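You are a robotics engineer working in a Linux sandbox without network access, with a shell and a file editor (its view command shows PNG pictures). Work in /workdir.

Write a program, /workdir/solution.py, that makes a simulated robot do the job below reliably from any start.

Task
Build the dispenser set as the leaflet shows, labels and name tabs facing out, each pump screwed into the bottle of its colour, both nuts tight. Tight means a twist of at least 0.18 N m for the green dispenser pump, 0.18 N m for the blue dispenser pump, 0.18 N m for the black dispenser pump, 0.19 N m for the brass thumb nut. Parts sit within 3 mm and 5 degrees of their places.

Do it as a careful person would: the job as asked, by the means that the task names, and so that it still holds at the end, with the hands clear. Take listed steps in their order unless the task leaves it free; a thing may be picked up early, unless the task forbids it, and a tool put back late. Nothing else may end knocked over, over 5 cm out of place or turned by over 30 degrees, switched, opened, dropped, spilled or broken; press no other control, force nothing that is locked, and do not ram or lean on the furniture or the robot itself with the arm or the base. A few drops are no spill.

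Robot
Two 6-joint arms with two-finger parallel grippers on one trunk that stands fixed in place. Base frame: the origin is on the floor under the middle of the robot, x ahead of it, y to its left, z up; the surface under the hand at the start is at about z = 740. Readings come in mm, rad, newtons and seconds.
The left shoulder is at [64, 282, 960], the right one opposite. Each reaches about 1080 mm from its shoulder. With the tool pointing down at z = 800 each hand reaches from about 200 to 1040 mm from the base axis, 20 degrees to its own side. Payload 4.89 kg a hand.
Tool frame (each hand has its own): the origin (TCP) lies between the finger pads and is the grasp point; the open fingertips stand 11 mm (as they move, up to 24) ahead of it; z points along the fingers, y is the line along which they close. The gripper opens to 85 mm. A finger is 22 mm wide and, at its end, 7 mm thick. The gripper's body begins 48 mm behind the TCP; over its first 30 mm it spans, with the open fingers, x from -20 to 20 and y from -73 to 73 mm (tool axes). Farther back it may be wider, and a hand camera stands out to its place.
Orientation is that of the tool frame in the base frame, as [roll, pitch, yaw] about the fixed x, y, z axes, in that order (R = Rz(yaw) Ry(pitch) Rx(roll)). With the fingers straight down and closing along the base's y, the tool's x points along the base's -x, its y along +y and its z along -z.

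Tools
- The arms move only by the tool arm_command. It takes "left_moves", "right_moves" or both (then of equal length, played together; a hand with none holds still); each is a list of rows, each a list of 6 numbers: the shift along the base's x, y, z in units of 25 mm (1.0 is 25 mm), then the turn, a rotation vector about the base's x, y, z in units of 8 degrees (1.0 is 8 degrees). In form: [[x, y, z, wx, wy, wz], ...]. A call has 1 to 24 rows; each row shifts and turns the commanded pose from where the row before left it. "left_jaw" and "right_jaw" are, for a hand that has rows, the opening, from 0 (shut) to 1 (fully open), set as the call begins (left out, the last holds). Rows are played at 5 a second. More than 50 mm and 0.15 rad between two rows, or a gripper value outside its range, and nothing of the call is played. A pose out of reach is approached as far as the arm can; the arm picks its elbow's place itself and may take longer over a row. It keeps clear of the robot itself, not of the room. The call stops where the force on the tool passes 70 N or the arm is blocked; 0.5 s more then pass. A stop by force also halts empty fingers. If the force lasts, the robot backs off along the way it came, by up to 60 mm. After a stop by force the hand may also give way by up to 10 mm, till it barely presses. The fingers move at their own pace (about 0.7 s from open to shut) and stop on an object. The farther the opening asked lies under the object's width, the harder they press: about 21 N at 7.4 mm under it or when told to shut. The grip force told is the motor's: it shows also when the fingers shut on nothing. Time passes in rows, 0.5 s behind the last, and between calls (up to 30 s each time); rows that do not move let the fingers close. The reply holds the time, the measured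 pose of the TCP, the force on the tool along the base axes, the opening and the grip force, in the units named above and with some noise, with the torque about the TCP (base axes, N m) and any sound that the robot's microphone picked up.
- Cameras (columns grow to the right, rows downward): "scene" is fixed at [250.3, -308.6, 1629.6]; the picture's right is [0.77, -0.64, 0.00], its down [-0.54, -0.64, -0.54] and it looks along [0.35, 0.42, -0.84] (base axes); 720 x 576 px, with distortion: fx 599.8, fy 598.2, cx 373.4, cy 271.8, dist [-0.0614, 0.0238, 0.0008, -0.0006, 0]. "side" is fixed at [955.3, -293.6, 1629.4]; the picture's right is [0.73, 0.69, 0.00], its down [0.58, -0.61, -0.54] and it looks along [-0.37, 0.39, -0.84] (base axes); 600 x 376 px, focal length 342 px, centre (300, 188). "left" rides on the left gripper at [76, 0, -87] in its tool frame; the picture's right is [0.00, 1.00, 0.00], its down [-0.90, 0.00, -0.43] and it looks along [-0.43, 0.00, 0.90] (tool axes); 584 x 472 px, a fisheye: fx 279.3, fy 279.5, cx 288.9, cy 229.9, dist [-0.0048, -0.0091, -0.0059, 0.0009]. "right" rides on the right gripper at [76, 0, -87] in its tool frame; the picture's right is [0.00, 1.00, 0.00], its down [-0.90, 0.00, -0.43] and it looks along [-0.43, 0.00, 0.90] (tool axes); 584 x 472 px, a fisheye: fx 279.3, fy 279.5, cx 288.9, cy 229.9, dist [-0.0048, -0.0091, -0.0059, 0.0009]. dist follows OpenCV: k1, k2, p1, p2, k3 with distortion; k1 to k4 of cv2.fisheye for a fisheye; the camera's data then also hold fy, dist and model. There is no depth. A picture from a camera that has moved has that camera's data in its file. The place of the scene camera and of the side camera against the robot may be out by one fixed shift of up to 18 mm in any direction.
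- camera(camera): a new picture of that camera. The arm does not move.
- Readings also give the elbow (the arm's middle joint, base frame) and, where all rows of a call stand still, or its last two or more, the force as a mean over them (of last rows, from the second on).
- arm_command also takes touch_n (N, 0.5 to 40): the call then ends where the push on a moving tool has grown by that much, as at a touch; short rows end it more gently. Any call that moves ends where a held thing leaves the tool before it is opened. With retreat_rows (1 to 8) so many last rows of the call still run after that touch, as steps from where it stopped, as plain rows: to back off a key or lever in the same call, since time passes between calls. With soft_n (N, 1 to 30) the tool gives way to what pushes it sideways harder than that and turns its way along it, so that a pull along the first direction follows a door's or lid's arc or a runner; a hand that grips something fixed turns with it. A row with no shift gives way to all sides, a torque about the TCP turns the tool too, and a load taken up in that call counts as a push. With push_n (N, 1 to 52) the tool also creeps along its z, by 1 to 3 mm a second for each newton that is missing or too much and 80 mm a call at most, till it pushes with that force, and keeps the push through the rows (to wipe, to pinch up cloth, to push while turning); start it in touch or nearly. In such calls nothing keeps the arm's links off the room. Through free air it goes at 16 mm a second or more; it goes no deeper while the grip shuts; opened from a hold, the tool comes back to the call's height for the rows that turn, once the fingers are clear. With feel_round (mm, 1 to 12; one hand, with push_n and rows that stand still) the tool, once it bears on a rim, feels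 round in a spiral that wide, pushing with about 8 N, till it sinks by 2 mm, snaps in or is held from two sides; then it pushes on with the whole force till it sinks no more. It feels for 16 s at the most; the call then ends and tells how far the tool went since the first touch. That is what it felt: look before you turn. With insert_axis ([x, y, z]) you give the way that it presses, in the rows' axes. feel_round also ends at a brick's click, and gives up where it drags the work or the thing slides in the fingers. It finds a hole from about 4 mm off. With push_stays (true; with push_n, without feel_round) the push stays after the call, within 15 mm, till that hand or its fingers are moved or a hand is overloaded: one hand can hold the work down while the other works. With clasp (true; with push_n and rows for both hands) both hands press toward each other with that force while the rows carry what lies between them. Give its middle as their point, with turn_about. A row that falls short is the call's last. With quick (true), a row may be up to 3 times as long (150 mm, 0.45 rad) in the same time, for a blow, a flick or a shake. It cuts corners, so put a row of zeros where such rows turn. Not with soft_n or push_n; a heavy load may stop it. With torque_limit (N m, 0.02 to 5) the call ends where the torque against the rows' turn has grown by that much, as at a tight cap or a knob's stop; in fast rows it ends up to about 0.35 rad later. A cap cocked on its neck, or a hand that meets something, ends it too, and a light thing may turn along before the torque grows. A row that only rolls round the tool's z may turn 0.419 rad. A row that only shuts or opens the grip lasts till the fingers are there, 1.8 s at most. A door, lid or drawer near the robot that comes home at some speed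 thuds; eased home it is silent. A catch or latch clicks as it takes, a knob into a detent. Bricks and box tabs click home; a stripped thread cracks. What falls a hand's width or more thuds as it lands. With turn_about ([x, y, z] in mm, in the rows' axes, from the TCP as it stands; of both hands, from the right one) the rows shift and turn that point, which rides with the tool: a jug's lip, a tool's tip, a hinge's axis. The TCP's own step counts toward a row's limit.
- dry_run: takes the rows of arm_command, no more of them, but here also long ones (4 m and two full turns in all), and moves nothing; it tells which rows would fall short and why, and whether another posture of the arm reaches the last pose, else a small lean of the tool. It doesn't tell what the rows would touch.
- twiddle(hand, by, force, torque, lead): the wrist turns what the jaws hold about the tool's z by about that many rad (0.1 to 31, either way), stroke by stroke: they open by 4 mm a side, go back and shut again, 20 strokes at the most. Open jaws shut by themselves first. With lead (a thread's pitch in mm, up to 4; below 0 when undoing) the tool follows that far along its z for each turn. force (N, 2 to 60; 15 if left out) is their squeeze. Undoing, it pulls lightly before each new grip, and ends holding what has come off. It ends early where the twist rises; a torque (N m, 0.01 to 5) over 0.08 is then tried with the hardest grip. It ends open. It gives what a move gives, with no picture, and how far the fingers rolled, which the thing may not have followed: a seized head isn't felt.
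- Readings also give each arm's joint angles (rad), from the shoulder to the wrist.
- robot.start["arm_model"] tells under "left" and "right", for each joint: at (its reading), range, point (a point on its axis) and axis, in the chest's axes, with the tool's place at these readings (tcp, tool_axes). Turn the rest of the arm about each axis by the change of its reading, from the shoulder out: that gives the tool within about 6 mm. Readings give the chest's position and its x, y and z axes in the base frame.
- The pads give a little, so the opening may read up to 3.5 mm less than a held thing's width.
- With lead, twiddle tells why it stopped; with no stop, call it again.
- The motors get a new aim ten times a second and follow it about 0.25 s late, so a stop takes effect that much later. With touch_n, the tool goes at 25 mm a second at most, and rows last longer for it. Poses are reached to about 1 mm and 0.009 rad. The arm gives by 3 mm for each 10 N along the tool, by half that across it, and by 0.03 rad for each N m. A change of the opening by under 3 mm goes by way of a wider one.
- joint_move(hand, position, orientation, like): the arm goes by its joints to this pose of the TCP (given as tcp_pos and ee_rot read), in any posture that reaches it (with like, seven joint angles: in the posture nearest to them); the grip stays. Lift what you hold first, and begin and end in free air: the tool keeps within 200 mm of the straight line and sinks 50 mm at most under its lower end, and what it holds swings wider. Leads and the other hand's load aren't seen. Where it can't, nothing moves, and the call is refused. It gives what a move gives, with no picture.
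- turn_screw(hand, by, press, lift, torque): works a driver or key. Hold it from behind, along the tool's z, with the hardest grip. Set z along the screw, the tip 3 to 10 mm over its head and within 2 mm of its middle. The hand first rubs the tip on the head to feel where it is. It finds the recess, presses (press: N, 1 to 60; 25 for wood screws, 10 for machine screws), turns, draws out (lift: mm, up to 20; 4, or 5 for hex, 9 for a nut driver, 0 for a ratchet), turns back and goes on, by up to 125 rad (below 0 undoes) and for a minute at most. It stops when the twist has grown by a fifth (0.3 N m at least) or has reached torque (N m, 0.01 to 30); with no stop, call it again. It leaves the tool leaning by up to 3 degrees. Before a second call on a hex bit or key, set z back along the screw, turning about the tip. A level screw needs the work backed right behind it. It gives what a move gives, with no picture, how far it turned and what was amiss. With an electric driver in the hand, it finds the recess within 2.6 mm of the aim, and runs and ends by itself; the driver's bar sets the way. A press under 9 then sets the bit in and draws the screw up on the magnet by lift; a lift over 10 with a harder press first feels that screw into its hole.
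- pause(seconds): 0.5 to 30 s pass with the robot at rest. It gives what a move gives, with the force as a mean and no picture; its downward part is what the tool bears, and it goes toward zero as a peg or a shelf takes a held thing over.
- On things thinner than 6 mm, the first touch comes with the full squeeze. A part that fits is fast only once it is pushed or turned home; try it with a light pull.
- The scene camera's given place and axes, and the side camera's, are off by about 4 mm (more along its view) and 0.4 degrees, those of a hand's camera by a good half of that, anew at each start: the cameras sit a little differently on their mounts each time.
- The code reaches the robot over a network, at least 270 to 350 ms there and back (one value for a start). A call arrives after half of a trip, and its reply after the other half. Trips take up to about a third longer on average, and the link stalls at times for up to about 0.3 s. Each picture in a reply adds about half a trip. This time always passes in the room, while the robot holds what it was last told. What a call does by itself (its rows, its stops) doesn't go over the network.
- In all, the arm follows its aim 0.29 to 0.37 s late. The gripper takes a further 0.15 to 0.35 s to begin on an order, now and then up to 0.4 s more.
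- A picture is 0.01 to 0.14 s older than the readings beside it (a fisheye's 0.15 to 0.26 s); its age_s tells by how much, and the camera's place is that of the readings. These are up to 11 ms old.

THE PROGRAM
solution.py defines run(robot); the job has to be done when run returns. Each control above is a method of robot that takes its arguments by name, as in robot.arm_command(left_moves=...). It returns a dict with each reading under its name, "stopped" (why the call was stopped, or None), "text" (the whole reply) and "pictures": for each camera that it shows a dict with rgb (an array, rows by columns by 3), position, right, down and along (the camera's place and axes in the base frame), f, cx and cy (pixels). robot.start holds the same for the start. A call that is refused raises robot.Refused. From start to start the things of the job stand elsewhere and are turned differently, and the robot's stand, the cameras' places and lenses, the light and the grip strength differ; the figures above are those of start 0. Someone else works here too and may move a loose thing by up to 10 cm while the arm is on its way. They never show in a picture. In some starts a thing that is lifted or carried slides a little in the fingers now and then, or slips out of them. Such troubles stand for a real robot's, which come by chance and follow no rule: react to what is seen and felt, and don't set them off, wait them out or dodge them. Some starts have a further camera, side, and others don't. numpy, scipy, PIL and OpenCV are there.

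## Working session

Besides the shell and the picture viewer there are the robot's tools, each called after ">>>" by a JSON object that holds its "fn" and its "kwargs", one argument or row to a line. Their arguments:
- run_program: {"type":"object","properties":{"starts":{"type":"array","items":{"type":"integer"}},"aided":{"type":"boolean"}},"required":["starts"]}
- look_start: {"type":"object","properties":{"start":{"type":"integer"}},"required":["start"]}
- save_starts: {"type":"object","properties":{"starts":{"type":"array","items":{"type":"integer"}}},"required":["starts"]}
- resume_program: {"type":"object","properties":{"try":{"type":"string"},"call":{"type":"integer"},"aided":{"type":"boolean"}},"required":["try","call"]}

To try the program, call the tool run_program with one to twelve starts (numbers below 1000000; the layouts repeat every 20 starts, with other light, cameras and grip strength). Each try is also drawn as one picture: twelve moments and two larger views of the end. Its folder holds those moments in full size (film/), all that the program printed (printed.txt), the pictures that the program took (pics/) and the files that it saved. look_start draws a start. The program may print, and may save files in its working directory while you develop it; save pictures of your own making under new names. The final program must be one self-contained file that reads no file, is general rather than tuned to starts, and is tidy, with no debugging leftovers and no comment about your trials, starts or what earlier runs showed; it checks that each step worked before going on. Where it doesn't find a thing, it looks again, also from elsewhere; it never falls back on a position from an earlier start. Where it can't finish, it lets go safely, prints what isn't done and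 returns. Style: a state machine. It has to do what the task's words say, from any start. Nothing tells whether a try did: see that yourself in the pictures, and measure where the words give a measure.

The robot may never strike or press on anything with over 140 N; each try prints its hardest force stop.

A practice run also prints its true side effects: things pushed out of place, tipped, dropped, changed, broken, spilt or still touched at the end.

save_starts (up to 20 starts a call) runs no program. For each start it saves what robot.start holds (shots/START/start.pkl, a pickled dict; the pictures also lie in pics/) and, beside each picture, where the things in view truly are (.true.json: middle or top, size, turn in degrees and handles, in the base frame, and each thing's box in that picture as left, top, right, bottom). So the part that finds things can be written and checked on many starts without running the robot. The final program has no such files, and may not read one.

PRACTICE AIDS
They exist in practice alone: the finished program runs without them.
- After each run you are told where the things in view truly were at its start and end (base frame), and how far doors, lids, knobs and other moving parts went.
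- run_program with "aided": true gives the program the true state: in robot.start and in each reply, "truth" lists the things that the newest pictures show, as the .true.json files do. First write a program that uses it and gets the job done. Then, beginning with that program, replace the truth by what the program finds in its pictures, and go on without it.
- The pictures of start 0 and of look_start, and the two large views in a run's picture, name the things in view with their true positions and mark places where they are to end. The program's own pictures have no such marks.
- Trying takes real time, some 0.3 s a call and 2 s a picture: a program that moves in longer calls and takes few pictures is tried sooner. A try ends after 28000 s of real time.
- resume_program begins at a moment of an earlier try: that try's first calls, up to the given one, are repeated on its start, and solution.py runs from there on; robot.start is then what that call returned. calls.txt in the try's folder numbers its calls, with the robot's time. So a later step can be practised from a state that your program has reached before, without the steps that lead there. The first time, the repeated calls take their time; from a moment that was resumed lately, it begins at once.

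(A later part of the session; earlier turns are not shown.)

View /workdir/v/m0.png

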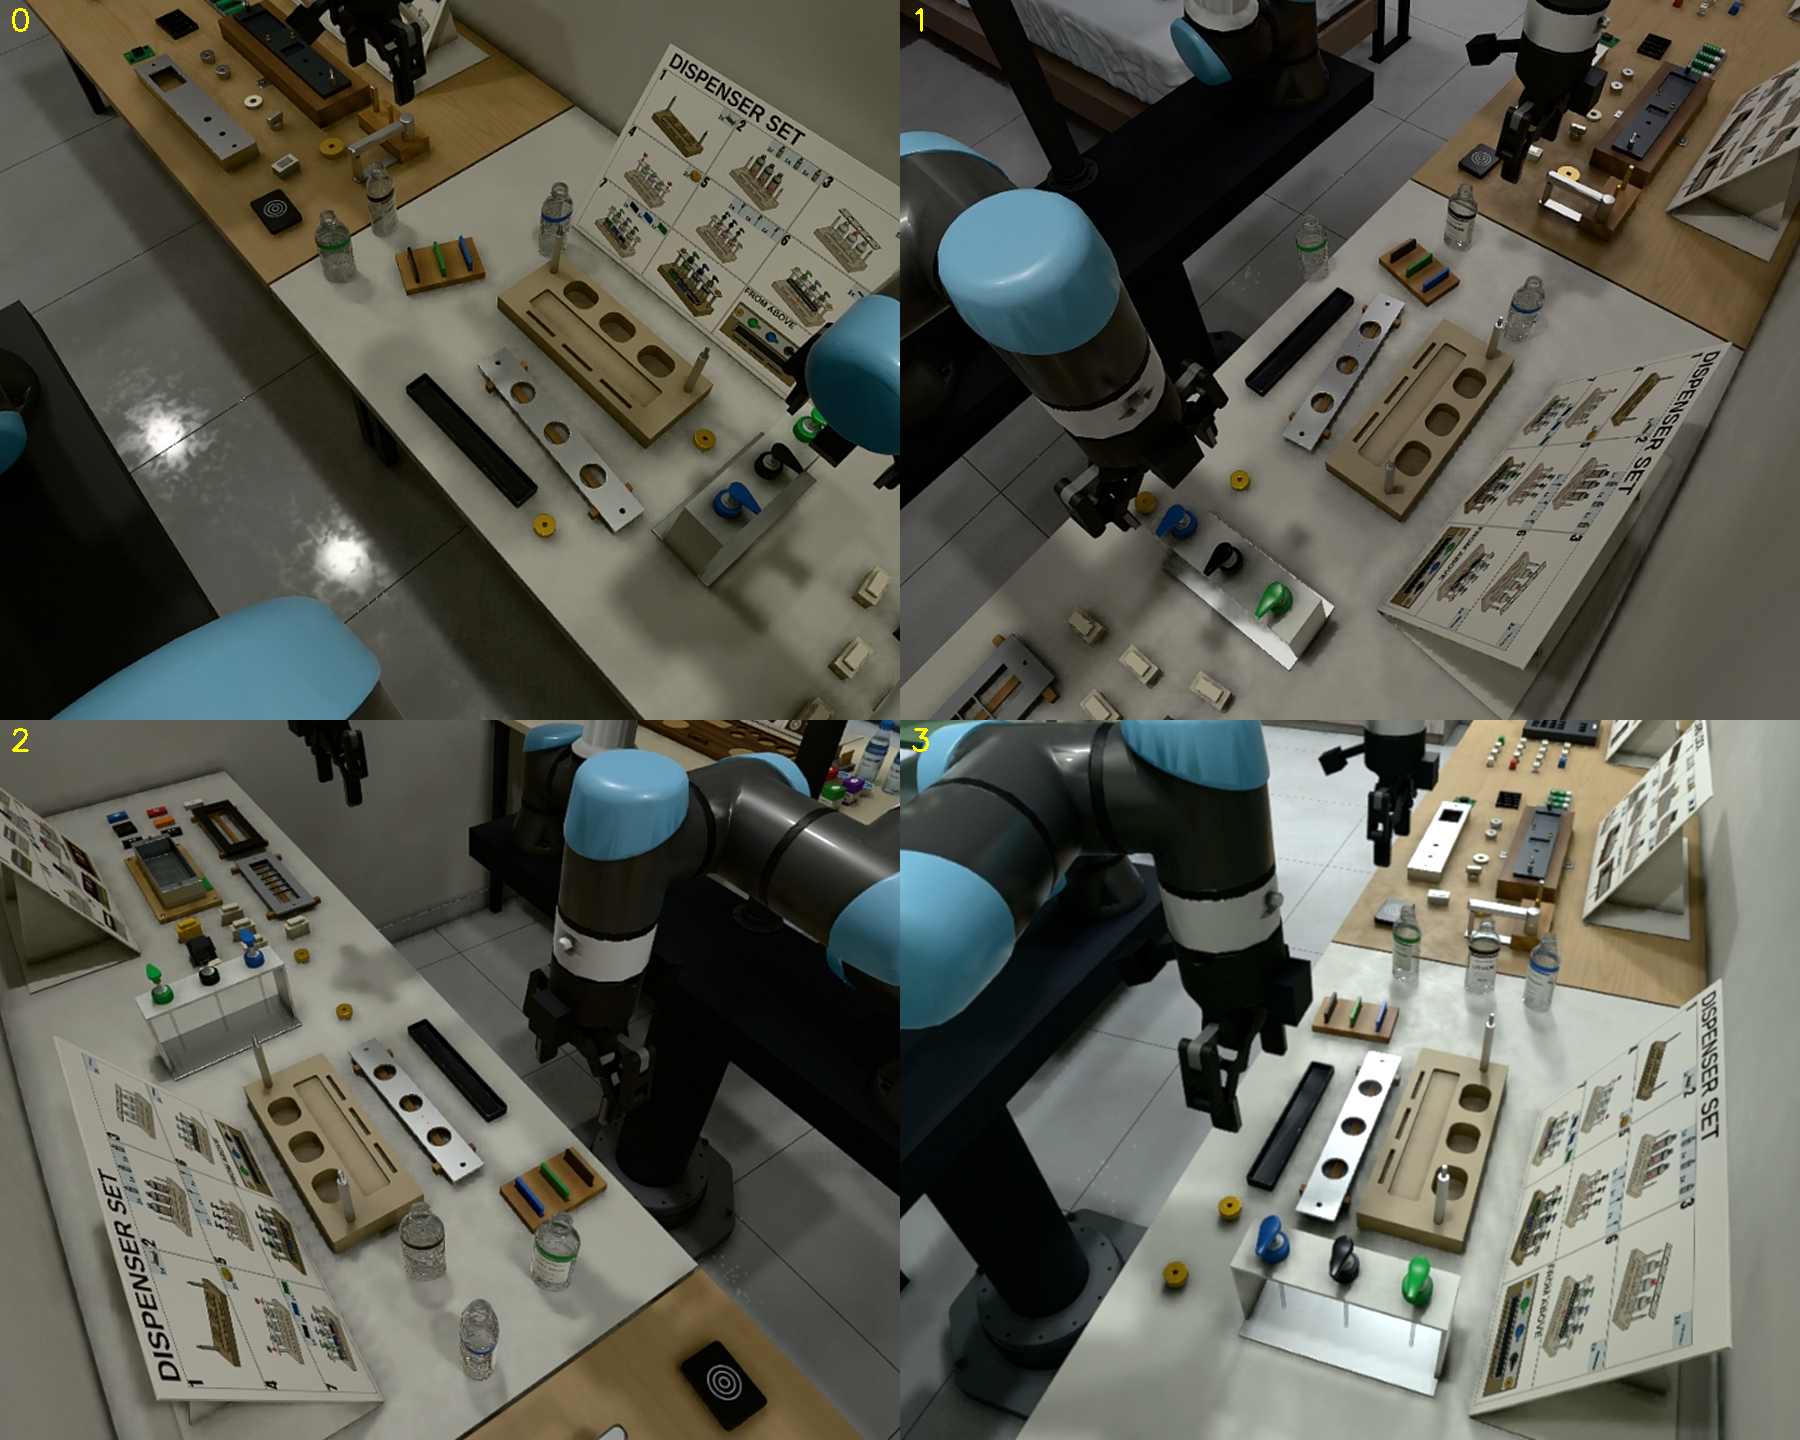

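View /workdir/v/m1.png

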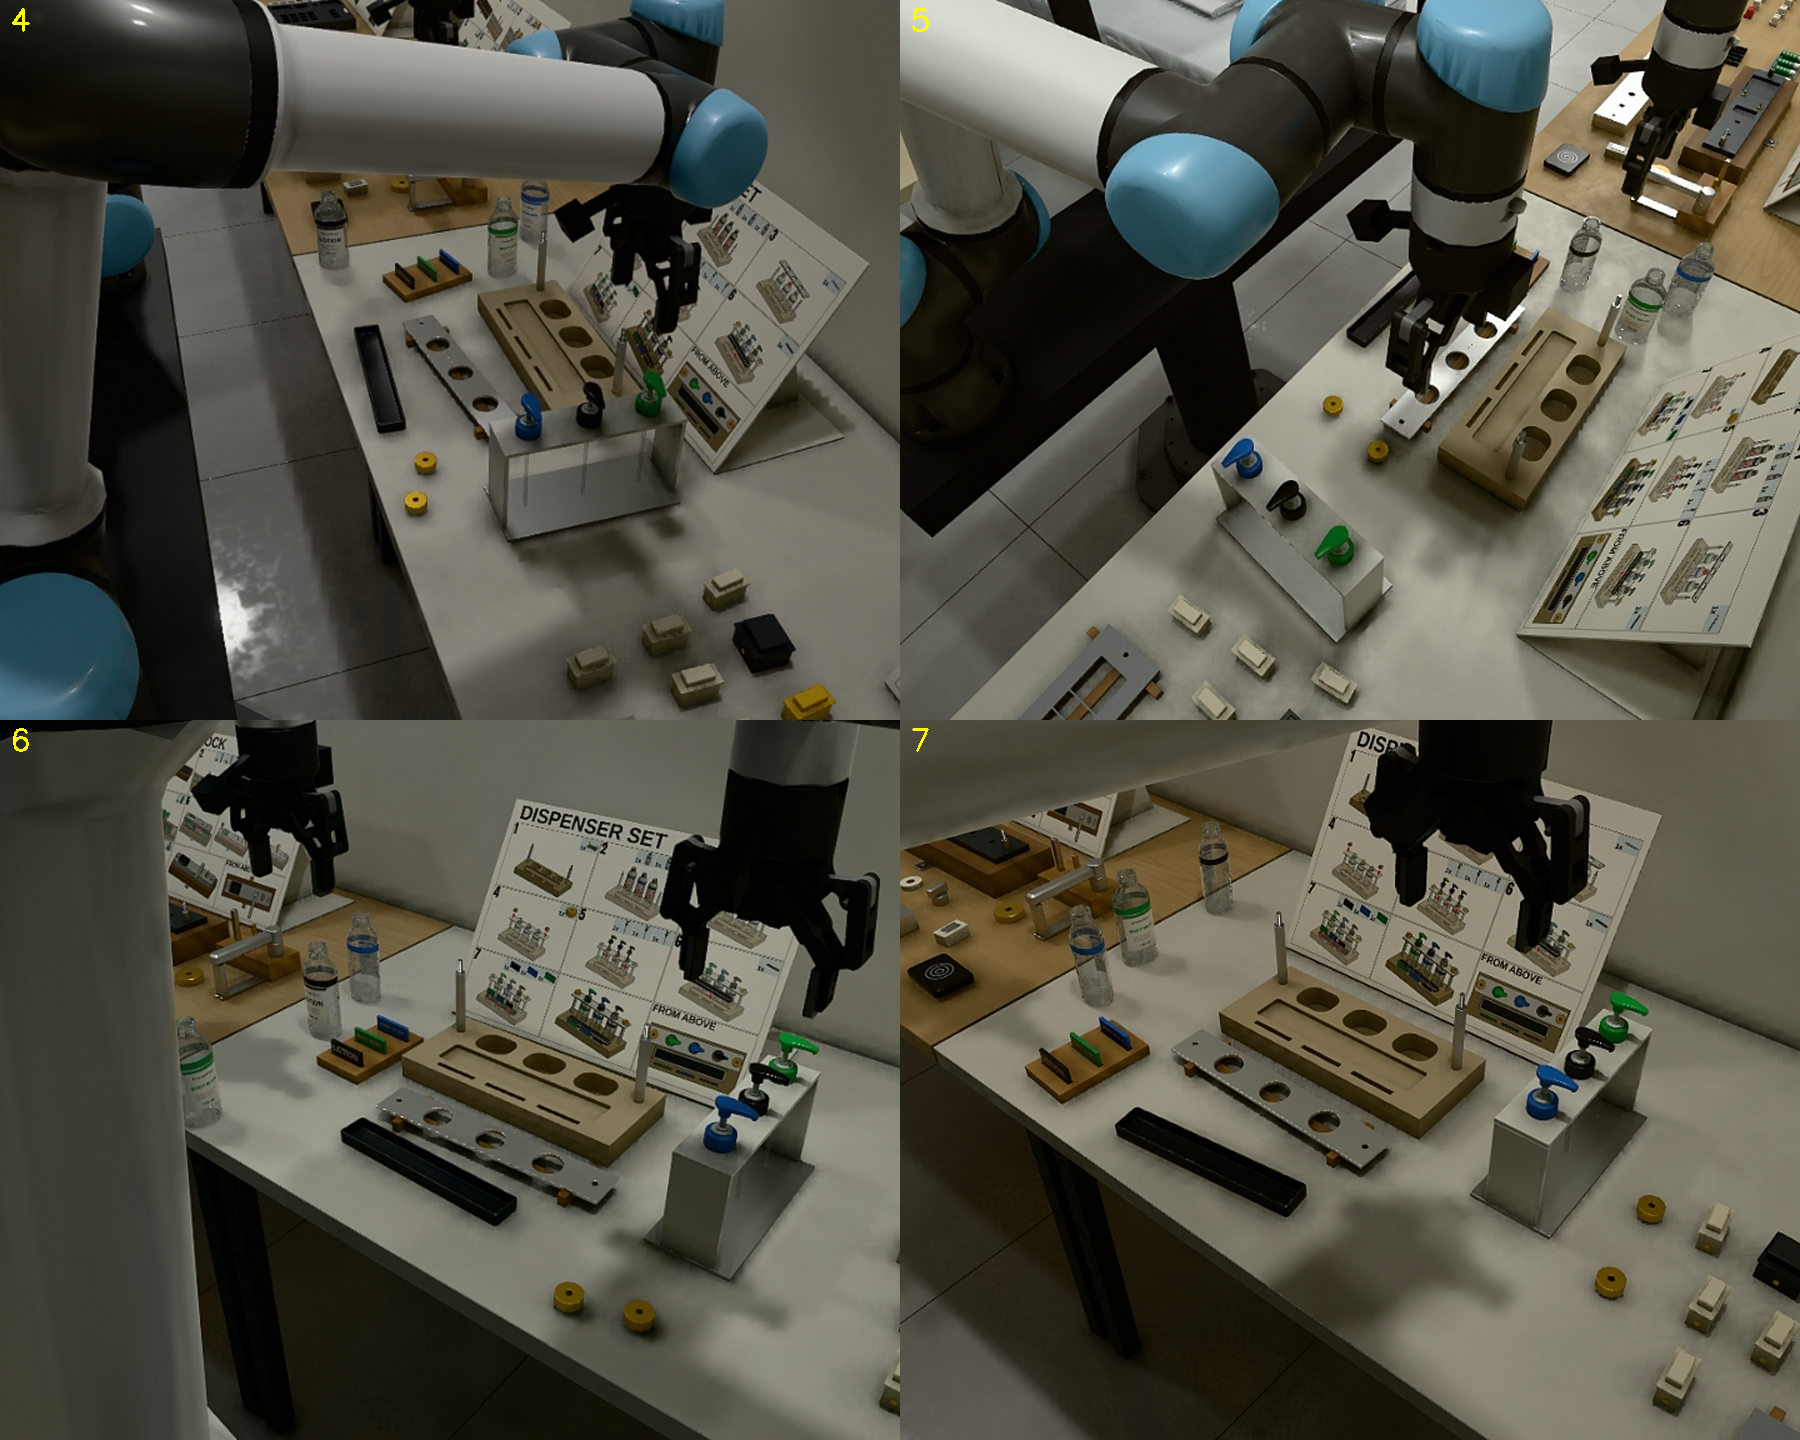

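```bash
cd /workdir; cat > tt.py <<'E'
import json,glob
def truth(s,root='shots'):
    T={}
    for f in sorted(glob.glob(f'{root}/{s}/pics/000_*.true.json')):
        for t in json.load(open(f))['things']:
            T[(t['name'],tuple(t['centre']))]=t
    return list(T.values())
if __name__=='__main__':
    import collections
    N=collections.defaultdict(list)
    for s in range(20):
        for t in truth(s):
            N[t['name']].append((s,[int(x) for x in t['centre']],t.get('yaw'),t.get('size')))
    for n,l in N.items():
        if 'head' in n: continue
        print(n,set(str(x[3]) for x in l))
        print('   ',' '.join(f"{x[0]}:{x[1][0]},{x[1][1]},{x[1][2]}/{x[2]:.0f}" for x in l))
    print(list(N))
E
python3 tt.py
```

```text
body wash bottle {'[49.0, 38.0, 128.0]'}
    0:555,344,804/147 1:362,115,804/-117 2:618,308,804/120 3:613,441,804/-28 4:666,340,804/13 5:708,249,804/3 6:485,267,804/-1 7:740,246,804/-8 8:810,113,804/-93 9:661,370,804/-1 10:733,432,804/-29 11:537,282,804/-114 12:812,179,804/113 13:546,411,804/17 14:723,188,804/-1 15:786,234,804/-30 16:626,367,804/-11 17:551,364,804/71 18:672,297,804/98 19:774,163,804/118
green name tab {'[54.0, 5.0, 28.0]'}
    0:676,258,759/-113 1:501,218,759/-104 2:543,217,759/-90 3:575,301,759/-86 4:546,351,759/-76 5:485,265,759/-90 6:707,212,759/-92 7:557,123,759/-95 8:698,193,759/-96 9:395,252,759/-95 10:523,296,759/-88 11:393,186,759/-81 12:656,161,759/-97 13:527,273,759/-82 14:464,79,759/-94 15:556,219,759/-64 16:548,240,759/-96 17:675,305,759/-103 18:548,360,759/-104 19:532,173,759/-80
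conditioner bottle {'[49.0, 38.0, 128.0]'}
    0:835,181,804/178 1:691,213,804/-123 2:744,342,804/-115 3:832,434,804/-37 4:753,424,804/-57 5:744,339,804/-155 6:818,329,804/86 7:648,218,804/74 8:791,285,804/-71 9:534,359,804/-172 10:834,372,804/115 11:740,316,804/-67 12:828,265,804/-172 13:692,385,804/71 14:606,221,804/111 15:811,369,804/-87 16:738,333,804/-74 17:833,333,804/49 18:732,347,804/-176 19:674,261,804/33
blue name tab {'[54.0, 5.0, 28.0]'}
    0:713,242,759/-113 1:539,208,759/-104 2:583,217,759/-90 3:614,304,759/-86 4:585,361,759/-76 5:525,265,759/-90 6:747,210,759/-92 7:597,120,759/-95 8:738,189,759/-96 9:435,248,759/-95 10:563,298,759/-88 11:432,192,759/-81 12:696,157,759/-97 13:566,279,759/-82 14:504,77,759/-94 15:592,236,759/-64 16:587,236,759/-96 17:714,296,759/-103 18:586,350,759/-104 19:571,180,759/-80
lotion bottle {'[49.0, 38.0, 128.0]'}
    0:662,379,804/29 1:514,315,804/-3 2:736,217,804/-38 3:737,445,804/17 4:420,447,804/-22 5:593,291,804/-109 6:712,301,804/-90 7:899,260,804/-154 8:697,99,804/-11 9:622,275,804/107 10:718,244,804/75 11:572,201,804/176 12:600,289,804/-99 13:645,261,804/-133 14:681,96,804/-2 15:668,325,804/-6 16:699,204,804/-99 17:733,437,804/160 18:738,454,804/95 19:816,235,804/96
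black name tab {'[54.0, 5.0, 28.0]'}
    0:639,274,759/-113 1:462,227,759/-104 2:503,217,759/-90 3:535,299,759/-86 4:508,342,759/-76 5:445,265,759/-90 6:667,213,759/-92 7:517,126,759/-95 8:658,197,759/-96 9:355,256,759/-95 10:483,295,759/-88 11:353,180,759/-81 12:616,166,759/-97 13:487,267,759/-82 14:424,82,759/-94 15:520,202,759/-64 16:508,244,759/-96 17:636,314,759/-103 18:509,370,759/-104 19:492,166,759/-80
locking bar {'[286.0, 48.0, 4.0]'}
    0:615,-60,756/-95 1:520,-1,756/-82 2:627,0,756/-88 3:644,87,756/-90 4:515,91,756/-82 5:535,43,756/-92 6:641,-31,756/-87 7:642,-90,756/-92 8:636,-87,756/-86 9:465,44,756/-88 10:581,-54,756/-90 11:485,-42,756/-90 12:659,-116,756/-88 13:525,49,756/-97 14:473,-151,756/-91 15:612,-15,756/-93 16:572,7,756/-87 17:627,66,756/-85 18:514,95,756/-99 19:564,-59,756/-101
drip trough {'[220.0, 36.0, 16.0]'}
    0:527,10,748/-88 1:433,-3,748/-91 2:534,-31,748/-89 3:563,78,748/-90 4:412,132,748/-95 5:399,103,748/87 6:568,1,748/-91 7:532,-99,748/98 8:550,-31,748/-94 9:360,40,748/-88 10:470,-3,748/87 11:409,-9,748/-94 12:566,-36,748/-95 13:425,61,748/-100 14:371,-102,748/-99 15:520,31,748/-82 16:494,26,748/-88 17:531,61,748/-80 18:410,97,748/-89 19:477,-46,748/89
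green dispenser pump {'[29.0, 28.0, 129.0]'}
    0:794,-272,811/-91 1:680,-326,811/-89 2:862,-287,811/-88 3:793,-164,811/-90 4:652,-158,811/-92 5:604,-305,811/-97 6:795,-275,811/-90 7:838,-374,811/-90 8:782,-360,811/-91 9:619,-228,811/-87 10:813,-236,811/-91 11:661,-296,811/-93 12:842,-329,811/-91 13:684,-249,811/-95 14:661,-380,811/-90 15:805,-271,811/-86 16:750,-268,811/-88 17:772,-231,811/-89 18:685,-187,811/-89 19:779,-330,811/-88
blue dispenser pump {'[29.0, 28.0, 129.0]'}
    0:654,-270,811/-91 1:540,-328,811/-89 2:722,-293,811/-88 3:653,-165,811/-90 4:512,-152,811/-92 5:466,-287,811/-97 6:655,-275,811/-90 7:698,-375,811/-90 8:643,-358,811/-91 9:479,-236,811/-87 10:673,-233,811/-91 11:521,-290,811/-93 12:702,-326,811/-91 13:545,-237,811/-95 14:521,-379,811/-90 15:665,-281,811/-86 16:610,-272,811/-88 17:633,-233,811/-89 18:545,-189,811/-89 19:639,-335,811/-88
black dispenser pump {'[29.0, 28.0, 129.0]'}
    0:724,-271,811/-91 1:610,-327,811/-89 2:792,-290,811/-88 3:723,-165,811/-90 4:582,-155,811/-92 5:535,-296,811/-97 6:725,-275,811/-90 7:768,-374,811/-90 8:712,-359,811/-91 9:549,-232,811/-87 10:743,-235,811/-91 11:591,-293,811/-93 12:772,-328,811/-91 13:615,-243,811/-95 14:591,-379,811/-90 15:735,-276,811/-86 16:680,-270,811/-88 17:702,-232,811/-89 18:615,-188,811/-89 19:709,-332,811/-88
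brass thumb nut {'[27.0, 27.0, 14.0]'}
    0:759,-187,747/107 0:522,-139,747/124 1:431,-328,747/-21 1:512,-229,747/-96 2:616,-234,747/153 2:614,-407,747/84 3:525,-171,747/-2 3:544,-72,747/74 4:424,-52,747/116 4:395,-112,747/2 5:440,-115,747/53 5:529,-136,747/116 6:527,-278,747/128 6:508,-219,747/134 7:649,-490,747/63 7:751,-480,747/-154 8:482,-86,747/55 8:686,-470,747/-159 9:566,-132,747/177 9:463,-147,747/78 10:500,-277,747/-11 10:449,-233,747/-159 11:423,-218,747/37 11:366,-186,747/-159 12:569,-193,747/52 12:755,-242,747/-161 13:439,-197,747/-126 13:638,-153,747/-113 14:348,-433,747/93 14:526,-507,747/-162 15:531,-250,747/-166 15:544,-368,747/-144 16:464,-152,747/74 16:565,-362,747/-170 17:633,-330,747/33 17:627,-141,747/-63 18:443,-188,747/179 18:507,-331,747/2 19:482,-330,747/48 19:518,-246,747/9
tab block {'[72.0, 120.0, 14.0]'}
    2:543,217,747/-90 8:698,193,747/-96 10:523,296,747/-88 12:656,161,747/-97 15:556,219,747/-64 17:675,305,747/-103
['body wash bottle', 'green name tab', 'conditioner bottle', 'blue name tab', 'lotion bottle', 'black name tab', 'locking bar', 'drip trough', 'green dispenser pump', 'blue dispenser pump', 'black dispenser pump', 'brass thumb nut', 'blue dispenser pump head', 'black dispenser pump head', 'green dispenser pump head', 'tab block']
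```

>>> {"fn": "look_start", "kwargs": {
  "start": 6
}}

```text
time_s: 0.0
left_tcp_pos: [586.9, 185.8, 1023.5]
left_ee_rot: [-3.142, 0.0, 3.142]
left_wrist_force: [-1.1, 0.0, 0.2]
left_ft_torque: [-0.04, 0.01, -0.06]
left_width: 85.1
left_grip_force: 0.0
left_joint angles: [0.183, 0.201, 0.0, 1.656, 1.857, 1.571, 0.183]
left_elbow: [142.6, 401.6, 1379.1]
right_tcp_pos: [596.3, -300.3, 1048.9]
right_ee_rot: [-3.141, 0.0, -3.141]
right_wrist_force: [0.4, 0.1, 0.4]
right_ft_torque: [0.01, -0.03, -0.01]
right_width: 85.1
right_grip_force: 0.1
right_joint angles: [-0.026, 0.122, 0.0, 1.682, 1.805, 1.571, -0.026]
right_elbow: [111.2, -416.4, 1381.9]
chest position: [0.1, 0.1, 960.0]
chest axes: [[1.0, 0.0, 0.0], [0.0, 1.0, 0.0], [0.0, 0.0, 1.0]]
pictures: runs/002_start6/pics/000_scene.png, runs/002_start6/pics/000_right.png, runs/002_start6/pics/000_left.png, runs/002_start6/pics/000_side.png
```

View /workdir/runs/002_start6/pics/000_scene.png

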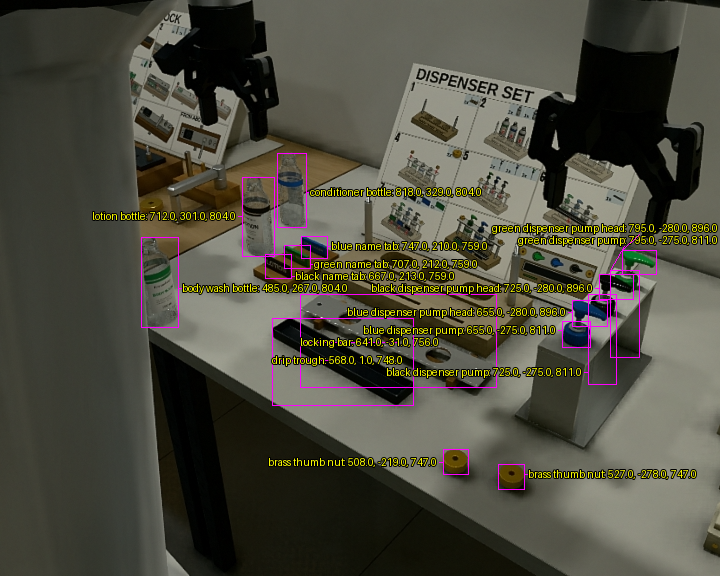

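```bash
cd /workdir; python3 -c "
import cv2
im=cv2.imread('shots/6/pics/000_scene.png')[50:330,350:680]
cv2.imwrite('v/a.png',cv2.resize(im,None,fx=4,fy=4,interpolation=cv2.INTER_CUBIC))
"; ls runs; ls runs/*
```

```text
002_start6
pics
```

View /workdir/v/a.png

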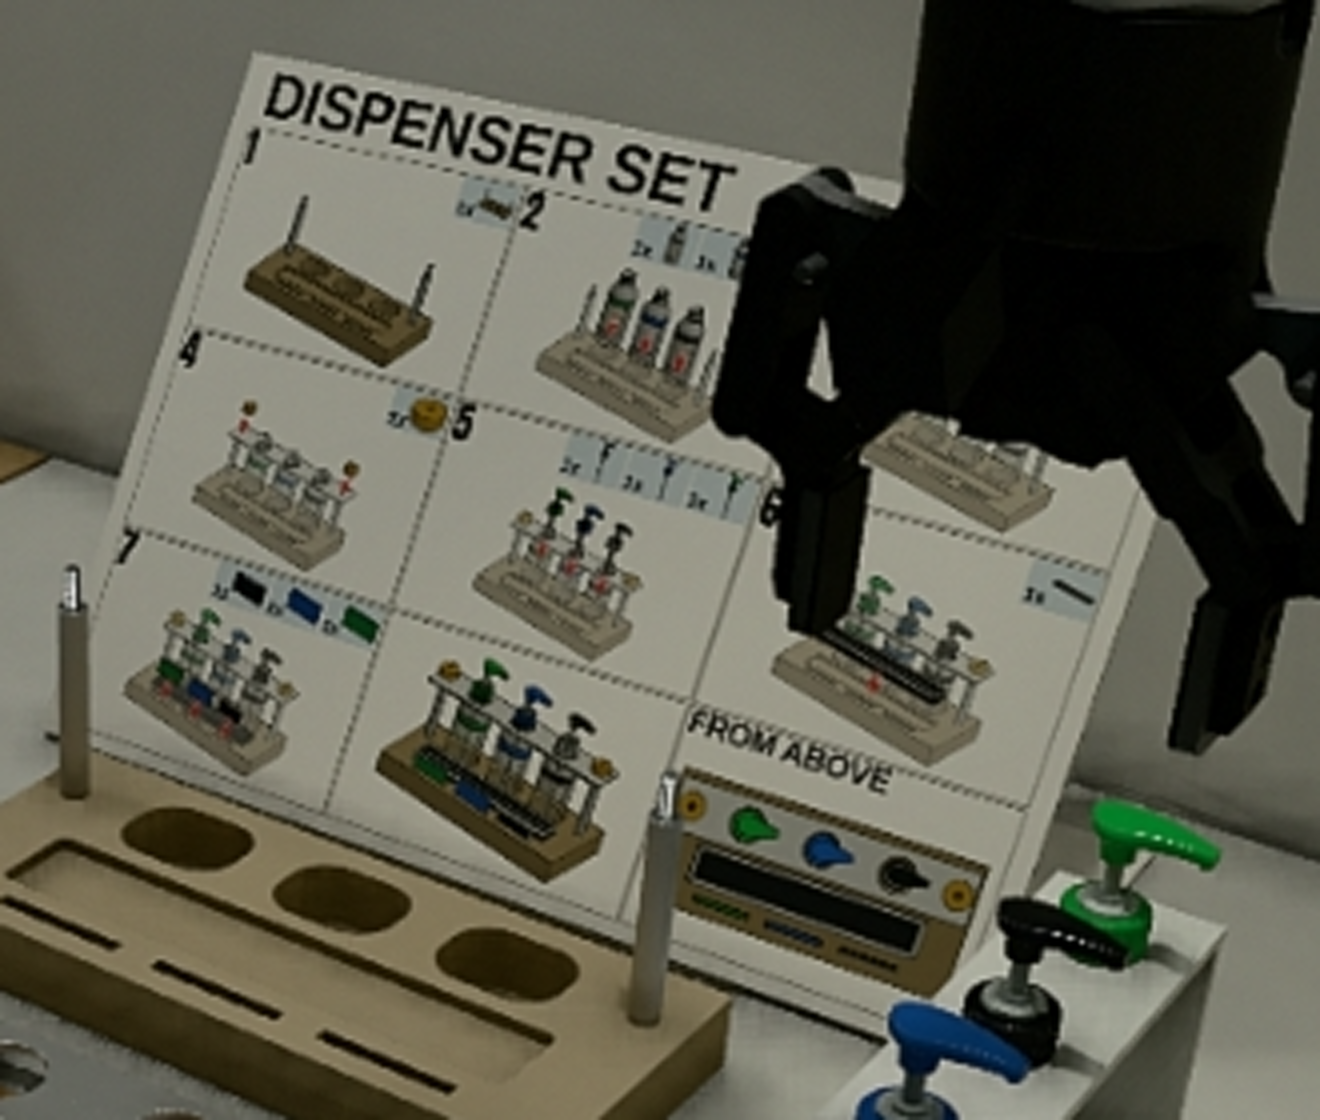

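```bash
cd /workdir; mkdir -p dev; cat > dev/lib0.py <<'E'
import numpy as np, cv2, pickle, time
from scipy.spatial.transform import Rotation as Rot
def down(yaw_deg=0., lean_deg=0.):
    return Rot.from_euler('z',yaw_deg,degrees=True).as_matrix()@Rot.from_euler('y',-lean_deg,degrees=True).as_matrix()@np.diag([-1.,1,-1])
class Bot:
    def __init__(s,robot):
        s.r=robot; s.last=robot.start; s.shots=[]
    def pose(s,h):
        return np.array(s.last[h+'_tcp_pos'],float),Rot.from_euler('xyz',s.last[h+'_ee_rot']).as_matrix()
    def cmd(s,h,rows,jaw=None,**k):
        a={h+'_moves':[[float(x) for x in r] for r in rows]}
        if jaw is not None: a[h+'_jaw']=float(jaw)/85
        s.last=s.r.arm_command(**a,**k); return s.last
    def go(s,h,p,R=None,jaw=None,step=40,still=0,**k):
        p0,R0=s.pose(h)
        if R is None: R=R0
        d=np.array(p,float)-p0; w=Rot.from_matrix(R@R0.T).as_rotvec()
        n=int(max(1,np.ceil(np.linalg.norm(d)/step),np.ceil(np.linalg.norm(w)/0.14)))
        rows=[list(d/n/25)+list(np.degrees(w)/n/8)]*n+[[0]*6]*still
        for i in range(0,len(rows),24):
            r=s.cmd(h,rows[i:i+24],jaw,**k)
            if r['stopped']: print('STOP',r['stopped']); break
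        p1,R1=s.pose(h)
        print('go',h,np.round(p,1),'err',np.round(p1-p,2),np.round(np.degrees(Rot.from_matrix(R1@R.T).as_rotvec()),2),'t',r['time_s'],'w',r[h+'_width'],'F',r[h+'_wrist_force'],'g',r[h+'_grip_force'])
        return r
    def shot(s,c,tag=''):
        r=s.r.camera(camera=c); P=dict(r['pictures'][c]); P['tag']=tag; P['cam']=c
        P['read']={k:v for k,v in s.last.items() if k not in('pictures','text','arm_model')}
        P['truth']=r.get('truth')
        s.shots.append(P); return r
    def save(s): pickle.dump(s.shots,open('shots.pkl','wb'))
E
cat > dev/e1.py <<'E'
def run(robot):
    import os
    print(os.getcwd(), os.path.exists('/workdir/dev'))
    b=Bot(robot)
    t=time.time()
    r=b.go('left',[720,0,1000],down())
    print(r['text']); print(list(r.keys()), list(r['pictures'].keys()), time.time()-t)
    t=time.time();r=b.shot('left'); print(r['text'], list(r.keys()), time.time()-t)
    for i in range(3):
        r=b.cmd('left',[[0]*6]); print(r['left_tcp_pos'],r['left_ee_rot'],r['time_s'])
    for p,y,l in [([720,0,920],0,0),([720,90,920],0,0),([720,-90,930],0,0),([660,0,850],0,0),([660,80,850],0,0),([660,-80,850],0,0),
                  ([650,0,950],0,-25),([560,0,900],0,-25),([560,0,830],0,0),([720,0,950],60,0),([720,0,950],-60,0),([780,0,980],0,35),
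                  ([680,210,850],0,0),([640,210,800],0,0),([712,301,930],0,0),([485,267,930],0,0),([485,267,930],80,0),([600,250,1050],0,0),([600,250,1050],0,-25)]:
        p0,_=b.pose('left')
        if p[2]>p0[2]+30: b.go('left',[p0[0],p0[1],p[2]])
        b.go('left',p,down(y,l),still=1); b.shot('left')
        print(b.last['left_joint angles'])
    b.go('left',[500,400,1050],down(),jaw=0,still=5); b.shot('left')
    b.go('left',[500,400,1050],down(),jaw=40,still=5); b.shot('left')
    for p,y,l in [([725,-275,960],0,0),([725,-275,960],-80,0),([725,-275,960],80,0),([520,-250,960],0,0),([520,-250,800],0,0),([520,-250,1050],0,0),([600,-250,1050],0,-25)]:
        b.go('right',p,down(y,l),still=1); b.shot('right')
        print(b.last['right_joint angles'])
    b.shot('scene'); b.shot('side')
    r=robot.dry_run(right_moves=[[0,0,0,0,0,25]]); print(r)
    b.save()
E
cat dev/lib0.py dev/e1.py > solution.py
```

```text
(no output)
```

>>> {"fn": "run_program", "kwargs": {
  "starts": [6],
  "aided": true
}}

```text
start 6: the program ran to its end; ended at 97 s after 69 calls; force stops 0; side effects: none; picture: runs/003_start6/film.png
truly, at the start (base frame, mm): body wash bottle middle [485.0, 267.0, 804.0], turned -1.0 degrees; green name tab middle [707.0, 212.0, 759.0], turned -92.0 degrees; conditioner bottle middle [818.0, 329.0, 804.0], turned 86.0 degrees; blue name tab middle [747.0, 210.0, 759.0], turned -92.0 degrees; lotion bottle middle [712.0, 301.0, 804.0], turned -90.0 degrees; black name tab middle [667.0, 213.0, 759.0], turned -92.0 degrees; locking bar middle [641.0, -31.0, 756.0], turned -87.0 degrees; drip trough middle [568.0, 1.0, 748.0], turned -91.0 degrees; green dispenser pump middle [795.0, -275.0, 811.0], turned -90.0 degrees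; blue dispenser pump middle [655.0, -275.0, 811.0], turned -90.0 degrees; black dispenser pump middle [725.0, -275.0, 811.0], turned -90.0 degrees; brass thumb nut middle [527.0, -278.0, 747.0], turned 128.0 degrees; brass thumb nut middle [508.0, -219.0, 747.0], turned 134.0 degrees; blue dispenser pump head middle [655.0, -280.0, 896.0], slid to -0.0 (shut 0.0, open 11.0); black dispenser pump head middle [725.0, -280.0, 896.0], slid to -0.0 (shut 0.0, open 11.0); green dispenser pump head middle [795.0, -280.0, 896.0], slid to -0.0 (shut 0.0, open 11.0)
truly, at the end (base frame, mm): body wash bottle middle [485.0, 267.0, 804.0], turned -1.0 degrees; green name tab middle [707.0, 212.0, 759.0], turned -92.0 degrees; conditioner bottle middle [818.0, 329.0, 804.0], turned 86.0 degrees; blue name tab middle [747.0, 210.0, 759.0], turned -92.0 degrees; lotion bottle middle [712.0, 301.0, 804.0], turned -90.0 degrees; black name tab middle [667.0, 213.0, 759.0], turned -92.0 degrees; locking bar middle [641.0, -31.0, 756.0], turned -87.0 degrees; drip trough middle [568.0, 1.0, 748.0], turned -91.0 degrees; green dispenser pump middle [795.0, -275.0, 811.0], turned -90.0 degrees; blue dispenser pump middle [655.0, -275.0, 811.0], turned -90.0 degrees; black dispenser pump middle [725.0, -275.0, 811.0], turned -90.0 degrees; brass thumb nut middle [527.0, -278.0, 747.0], turned 128.0 degrees; brass thumb nut middle [508.0, -219.0, 747.0], turned 134.0 degrees; blue dispenser pump head middle [655.0, -280.0, 896.0], slid to -0.0 (shut 0.0, open 11.0); black dispenser pump head middle [725.0, -280.0, 896.0], slid to -0.0 (shut 0.0, open 11.0); green dispenser pump head middle [795.0, -280.0, 896.0], slid to -0.0 (shut 0.0, open 11.0)
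truly, parts that move: blue dispenser pump head slides from 0 (shut) to 11 (open) mm: -0 at the start, -0 to -0 on the way, -0 at the end; black dispenser pump head slides from 0 (shut) to 11 (open) mm: -0 at the start, -0 to -0 on the way, -0 at the end; green dispenser pump head slides from 0 (shut) to 11 (open) mm: -0 at the start, -0 to -0 on the way, -0 at the end
ruth': [{'name': 'body wash bottle', 'centre': [485.0, 267.0, 804.0], 'size': [49.0, 38.0, 128.0], 'yaw': -1.0, 'tilt': 0, 'foot_top_z': [740.0, 868.0]}, {'name': 'green name tab', 'centre': [707.0, 212.0, 759.0], 'size': [54.0, 5.0, 28.0], 'yaw': -92.0, 'tilt': 0, 'foot_top_z': [745.0, 773.0]}, {'name': 'conditioner bottle', 'centre': [818.0, 329.0, 804.0], 'size': [49.0, 38.0, 128.0], 'yaw': 86.0, 'tilt': 0, 'foot_top_z': [740.0, 868.0]}, {'name': 'blue name tab', 'centre': [747.0, 210.0, 759.0], 'size': [54.0, 5.0, 28.0], 'yaw': -92.0, 'tilt': 0, 'foot_top_z': [745.0, 773.0]}, {'name': 'lotion bottle', 'centre': [712.0, 301.0, 804.0], 'size': [49.0, 38.0, 128.0], 'yaw': -90.0, 'tilt': 0, 'foot_top_z': [740.0, 868.0]}, {'name': 'black name tab', 'centre': [667.0, 213.0, 759.0], 'size': [54.0, 5.0, 28.0], 'yaw': -92.0, 'tilt': 0, 'foot_top_z': [745.0, 773.0]}, {'name': 'locking bar', 'centre': [641.0, -31.0, 756.0], 'size': [286.0, 48.0, 4.0], 'yaw': -87.0, 'tilt': 0, 'foot_top_z': [754.0, 758.0]}, {'name': 'drip trough', 'centre': [568.0, 1.0, 748.0], 'size': [220.0, 36.0, 16.0], 'yaw': -91.0, 'tilt': 0, 'foot_top_z': [740.0, 756.0]}, {'name': 'green dispenser pump', 'centre': [795.0, -275.0, 811.0], 'size': [29.0, 28.0, 129.0], 'yaw': -90.0, 'tilt': 0, 'foot_top_z': [747.0, 876.0]}, {'name': 'blue dispenser pump', 'centre': [655.0, -275.0, 811.0], 'size': [29.0, 28.0, 129.0], 'yaw': -90.0, 'tilt': 0, 'foot_top_z':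 [747.0, 876.0]}, {'name': 'black dispenser pump', 'centre': [725.0, -275.0, 811.0], 'size': [29.0, 28.0, 129.0], 'yaw': -90.0, 'tilt': 0, 'foot_top_z': [747.0, 876.0]}, {'name': 'brass thumb nut', 'centre': [527.0, -278.0, 747.0], 'size': [27.0, 27.0, 14.0], 'yaw': 128.0, 'tilt': 0, 'foot_top_z': [740.0, 754.0]}, {'name': 'brass thumb nut', 'centre': [508.0, -219.0, 747.0], 'size': [27.0, 27.0, 14.0], 'yaw': 134.0, 'tilt': 0, 'foot_top_z': [740.0, 754.0]}, {'name': 'blue dispenser pump head', 'centre': [655.0, -280.0, 896.0], 'handles': [[655.0, -275.0, 903.0]], 'moves': 'slides', 'axis': [0.0, 0.0, -1.0], 'now': -0.0, 'shut_open': [0.0, 11.0]}, {'name': 'black dispenser pump head', 'centre': [725.0, -280.0, 896.0], 'handles': [[725.0, -275.0, 903.0]], 'moves': 'slides', 'axis': [0.0, 0.0, -1.0], 'now': -0.0, 'shut_open': [0.0, 11.0]}, {'name': 'green dispenser pump head', 'centre': [795.0, -280.0, 896.0], 'handles': [[795.0, -275.0, 903.0]], 'moves': 'slides', 'axis': [0.0, 0.0, -1.0], 'now': -0.0, 'shut_open': [0.0, 11.0]}], 'pictures': {}}
```

```bash
cd /workdir; ls runs/003_start6 runs/003_start6/pics | head -30; cut -c1-260 runs/003_start6/printed.txt | head -100; head -5 runs/003_start6/calls.txt
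```

```text
runs/003_start6:
calls.txt
film
film.png
pics
printed.txt
shots.pkl
solution.py

runs/003_start6/pics:
000_left.json
000_left.png
000_right.json
000_right.png
000_scene.json
000_scene.png
000_side.json
000_side.png
002_left.json
002_left.png
008_left.json
008_left.png
010_left.json
010_left.png
013_left.json
013_left.png
015_left.json
015_left.png
017_left.json
017_left.png
/workdir/runs/003_start6 True
go left [ 720    0 1000] err [ 0.1  0.2 -1.5] [0.09 0.11 0.02] t 2.0 w 85.1 F [0.3, -1.1, -0.6] g 0.0
time_s: 2.0
left_tcp_pos: [720.1, 0.2, 998.5]
left_ee_rot: [3.14, -0.002, 3.142]
left_wrist_force: [0.3, -1.1, -0.6]
left_ft_torque: [0.0, 0.03, -0.01]
left_width: 85.1
left_grip_force: 0.0
left_joint angles: [0.394, 0.724, 0.0, 0.944, 1.663, 1.573, 0.394]
left_elbow: [315.1, 306.3, 1277.2]
right_tcp_pos: [596.3, -300.2, 1048.9]
right_ee_rot: [-3.141, 0.0, -3.141]
right_wrist_force: [-0.5, -0.5, 0.4]
right_ft_torque: [-0.01, 0.0, -0.01]
right_width: 85.1
right_grip_force: 0.1
right_joint angles: [-0.026, 0.122, 0.0, 1.682, 1.805, 1.571, -0.026]
right_elbow: [111.2, -416.4, 1381.9]
left joints allow a turn about the tool's z of: [3.316, -2.618]
chest position: [0.1, 0.1, 960.0]
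chest axes: [[1.0, -0.0001, 0.0], [0.0001, 1.0, 0.0], [0.0, 0.0, 1.0]]
['stopped', 'text', 'time_s', 'left_tcp_pos', 'left_ee_rot', 'left_wrist_force', 'left_ft_torque', 'left_width', 'left_grip_force', 'left_joint angles', 'left_elbow', 'right_tcp_pos', 'right_ee_rot', 'right_wrist_force', 'right_ft_torque', 'right_width', 'righ
taken ['stopped', 'text', 'taken', 'truth', 'pictures'] 2.0410141944885254
[720.0, 0.5, 998.7] [-3.142, 0.0, 3.142] 3.7
[720.0, 0.5, 998.7] [-3.142, 0.0, 3.142] 4.8
[720.0, 0.5, 998.6] [-3.142, 0.0, 3.142] 6.0
go left [720   0 920] err [ 0. -0.  0.] [0.02 0.   0.02] t 7.5 w 85.1 F [0.3, 0.2, -0.1] g 0.0
[0.394, 0.761, 0.0, 1.082, 1.843, 1.571, 0.394]
go left [720  90 920] err [-0.4  0.9  1.5] [-0.09 -0.    0.02] t 9.8 w 85.1 F [-0.6, 0.6, 0.9] g 0.0
[0.279, 0.649, 0.0, 1.274, 1.923, 1.569, 0.279]
go left [720 -90 930] err [ 0.1 -2.6 -1.5] [0.09 0.   0.02] t 12.4 w 85.1 F [0.1, 0.8, 0.7] g 0.1
[0.499, 0.913, 0.0, 0.784, 1.695, 1.571, 0.499]
go left [660   0 850] err [0.9 1.4 3.9] [-0.09 -0.    0.02] t 14.8 w 85.1 F [-0.4, -0.4, 0.7] g 0.1
[0.424, 0.705, 0.0, 1.365, 2.072, 1.571, 0.424]
go left [660  80 850] err [ 0.2 -0.8 -3.2] [-0.09 -0.    0.02] t 16.9 w 85.1 F [-0.3, 0.0, 0.1] g 0.0
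[0.321, 0.627, 0.0, 1.525, 2.154, 1.569, 0.321]
go left [660 -80 850] err [-2.7  0.2  0.5] [0.09 0.   0.02] t 19.3 w 85.1 F [-0.2, -1.0, -0.4] g 0.1
[0.524, 0.815, 0.0, 1.173, 1.988, 1.571, 0.524]
go left [657.3 -79.8 950. ] err [ 1.8  0.5 -0.6] [-0.07 -0.    0.  ] t 21.4 w 85.1 F [0.1, 0.1, 0.4] g 0.1
go left [650   0 950] err [-0.4 -2.   0.4] [ 0.08 -0.08 -0.13] t 23.3 w 85.1 F [-0.8, 0.2, -0.2] g 0.0
[0.382, 0.841, 0.0, 0.817, 1.25, 1.415, 0.349]
go left [560   0 900] err [-0.9  0.4  1.1] [ 0.08 -0.08 -0.06] t 25.6 w 85.1 F [-0.7, 0.4, 0.0] g 0.1
[0.426, 0.661, 0.0, 1.264, 1.524, 1.398, 0.391]
go left [560   0 830] err [ 2.3  0.8 -0.6] [ 0.09  0.23 -0.21] t 28.0 w 85.1 F [0.0, 0.4, 0.0] g 0.0
[0.489, 0.581, 0.0, 1.658, 2.238, 1.571, 0.485]
go left [5.623e+02 8.000e-01 9.500e+02] err [-0.5  0.1  1.3] [-0.   -0.11 -0.  ] t 30.3 w 85.1 F [0.5, -0.2, -0.4] g 0.1
go left [720   0 950] err [ 0.3  0.1 -0.2] [-0.05 -0.08  0.08] t 33.0 w 85.1 F [0.2, -0.2, 0.4] g 0.1
[0.394, 0.742, 0.0, 1.038, 1.782, 1.571, 1.443]
go left [720   0 950] err [ 0.2  0.2 -1.5] [-0.26  0.22 -0.08] t 37.7 w 85.1 F [-1.6, 0.4, -0.4] g 0.0
[0.393, 0.744, 0.0, 1.038, 1.78, 1.566, -0.656]
go left [7.202e+02 2.000e-01 9.800e+02] err [-0.3 -1.5  0.2] [0. 0. 0.] t 39.3 w 85.1 F [0.6, 0.1, 0.6] g 0.1
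go left [780   0 980] err [-0.4  0.1  0.3] [ 0.17 -0.01  0.44] t 42.2 w 85.1 F [-0.4, 0.1, 0.2] g 0.2
[0.44, 0.675, 0.0, 1.335, 2.573, 1.824, 0.374]
go left [680 210 850] err [2.1 0.2 1.4] [-0.09 -0.17 -0.09] t 45.3 w 85.1 F [-0.7, 0.4, -0.3] g 0.0
[0.119, 0.553, 0.0, 1.639, 2.196, 1.569, 0.119]
go left [640 210 800] err [-0.9 -1.2  0.1] [ 0.02  0.52 -0.03] t 47.3 w 85.1 F [0.0, -0.8, -0.4] g 0.0
[0.131, 0.56, 0.0, 1.794, 2.346, 1.571, 0.129]
go left [639.1 208.8 930. ] err [-1.3  1.5 -1.4] [-0.05 -0.23  0.  ] t 49.6 w 85.1 F [-0.2, -0.2, -0.1] g 0.1
go left [712 301 930] err [ 0.  -0.1  1. ] [0.21 0.11 0.02] t 51.3 w 85.1 F [-0.4, -0.2, -0.3] g 0.1
[-0.021, 0.475, 0.0, 1.531, 2.002, 1.574, -0.023]
go left [485 267 930] err [-1.2  1.6  0.7] [-0.21  0.   -0.09] t 54.2 w 85.1 F [0.0, -0.1, -0.1] g 0.1
[0.04, 0.0, 0.0, 2.143, 2.143, 1.567, 0.038]
go left [485 267 930] err [ 1.7 -0.6 -1.4] [-0.07 -0.08 -0.1 ] t 57.8 w 85.1 F [-1.3, -0.2, 0.1] g 0.2
[0.045, 0.01, 0.0, 2.138, 2.15, 1.569, 1.44]
go left [ 486.7  266.4 1050. ] err [ 2.4 -0.1  0.7] [0. 0. 0.] t 60.1 w 85.1 F [0.6, 0.3, -1.2] g 0.1
go left [ 600  250 1050] err [-3.   0.8 -0.8] [-0.03 -0.    0.21] t 63.2 w 85.1 F [0.3, -0.2, 0.5] g 0.1
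[0.065, 0.154, 0.0, 1.646, 1.801, 1.571, 0.068]
go left [ 600  250 1050] err [ 0.6 -0.6 -0.6] [ 0.19 -0.42  0.12] t 65.7 w 85.1 F [-0.3, 0.9, -0.9] g 0.1
[0.058, 0.41, 0.0, 1.26, 1.241, 1.55, 0.056]
go left [ 500  400 1050] err [-0.4  0.6 -1. ] [ 0.21  0.11 -0.15] t 69.1 w 0.1 F [0.0, -0.4, 0.7] g 21.4
go left [ 500  400 1050] err [ 0.1 -0.3  0.3] [ 0.21  0.11 -0.15] t 71.8 w 40.0 F [0.9, 0.3, -0.3] g 0.2
go right [ 725 -275  960] err [-1.2 -0.4 -0.8] [-0.03  0.11  0.03] t 74.2 w 85.1 F [0.2, 0.3, 1.7] g 0.0
[0.016, 0.485, 0.0, 1.436, 1.92, 1.571, 0.016]
go right [ 725 -275  960] err [1.3 0.1 0.7] [-0.02  0.09 -0.02] t 77.9 w 85.1 F [-0.2, -0.1, 0.1] g 0.1
[0.017, 0.489, 0.0, 1.426, 1.913, 1.571, 1.414]
go right [ 725 -275  960] err [-0.5 -0.6  0.9] [ 0.13  0.07 -0.15] t 83.5 w 85.1 F [0.1, -0.2, 0.0] g 0.1
[0.014, 0.485, 0.0, 1.433, 1.915, 1.569, -1.381]
go right [ 520 -250  960] err [ 0.2 -0.4  1.1] [-0.02 -0.4   0.09] t 87.2 w 85.1 F [0.2, -0.2, 0.5] g 0.1
[0.077, 0.054, 0.0, 1.998, 2.059, 1.573, 0.075]
go right [ 520 -250  800] err [ 0.8  0.7 -1.1] [0.02 0.29 0.21] t 89.8 w 85.1 F [0.5, -0.6, 0.1] g 0.1
[0.079, 0.347, 0.0, 2.169, 2.512, 1.569, 0.075]
go right [ 520 -250 1050] err [-0.1  0.1  1.9] [ 0.09 -0.11 -0.32] t 92.8 w 85.1 F [1.1, 1.1, 0.2] g 0.2
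[0.077, -0.023, 0.0, 1.829, 1.806, 1.569, 0.082]
go right [ 600 -250 1050] err [ 0.2  1.4 -0.9] [0.08 0.1  0.05] t 95.3 w 85.1 F [-0.6, -0.8, 0.5] g 0.2
[0.058, 0.414, 0.0, 1.255, 1.23, 1.546, 0.051]
{'stopped': None, 'text': 'right hand would fall short: row 1 (row 1: joint 6 at its end (1 is at the shoulder); short by 2.0 mm and 0.367 rad; another posture of the arm reaches the last pose)', 'right hand would fall short': 'row 1 (row 1: joint 6 at its end
1 2.0 s arm_command
2 2.4 s camera
3 3.7 s arm_command
4 4.8 s arm_command
5 6.0 s arm_command
```

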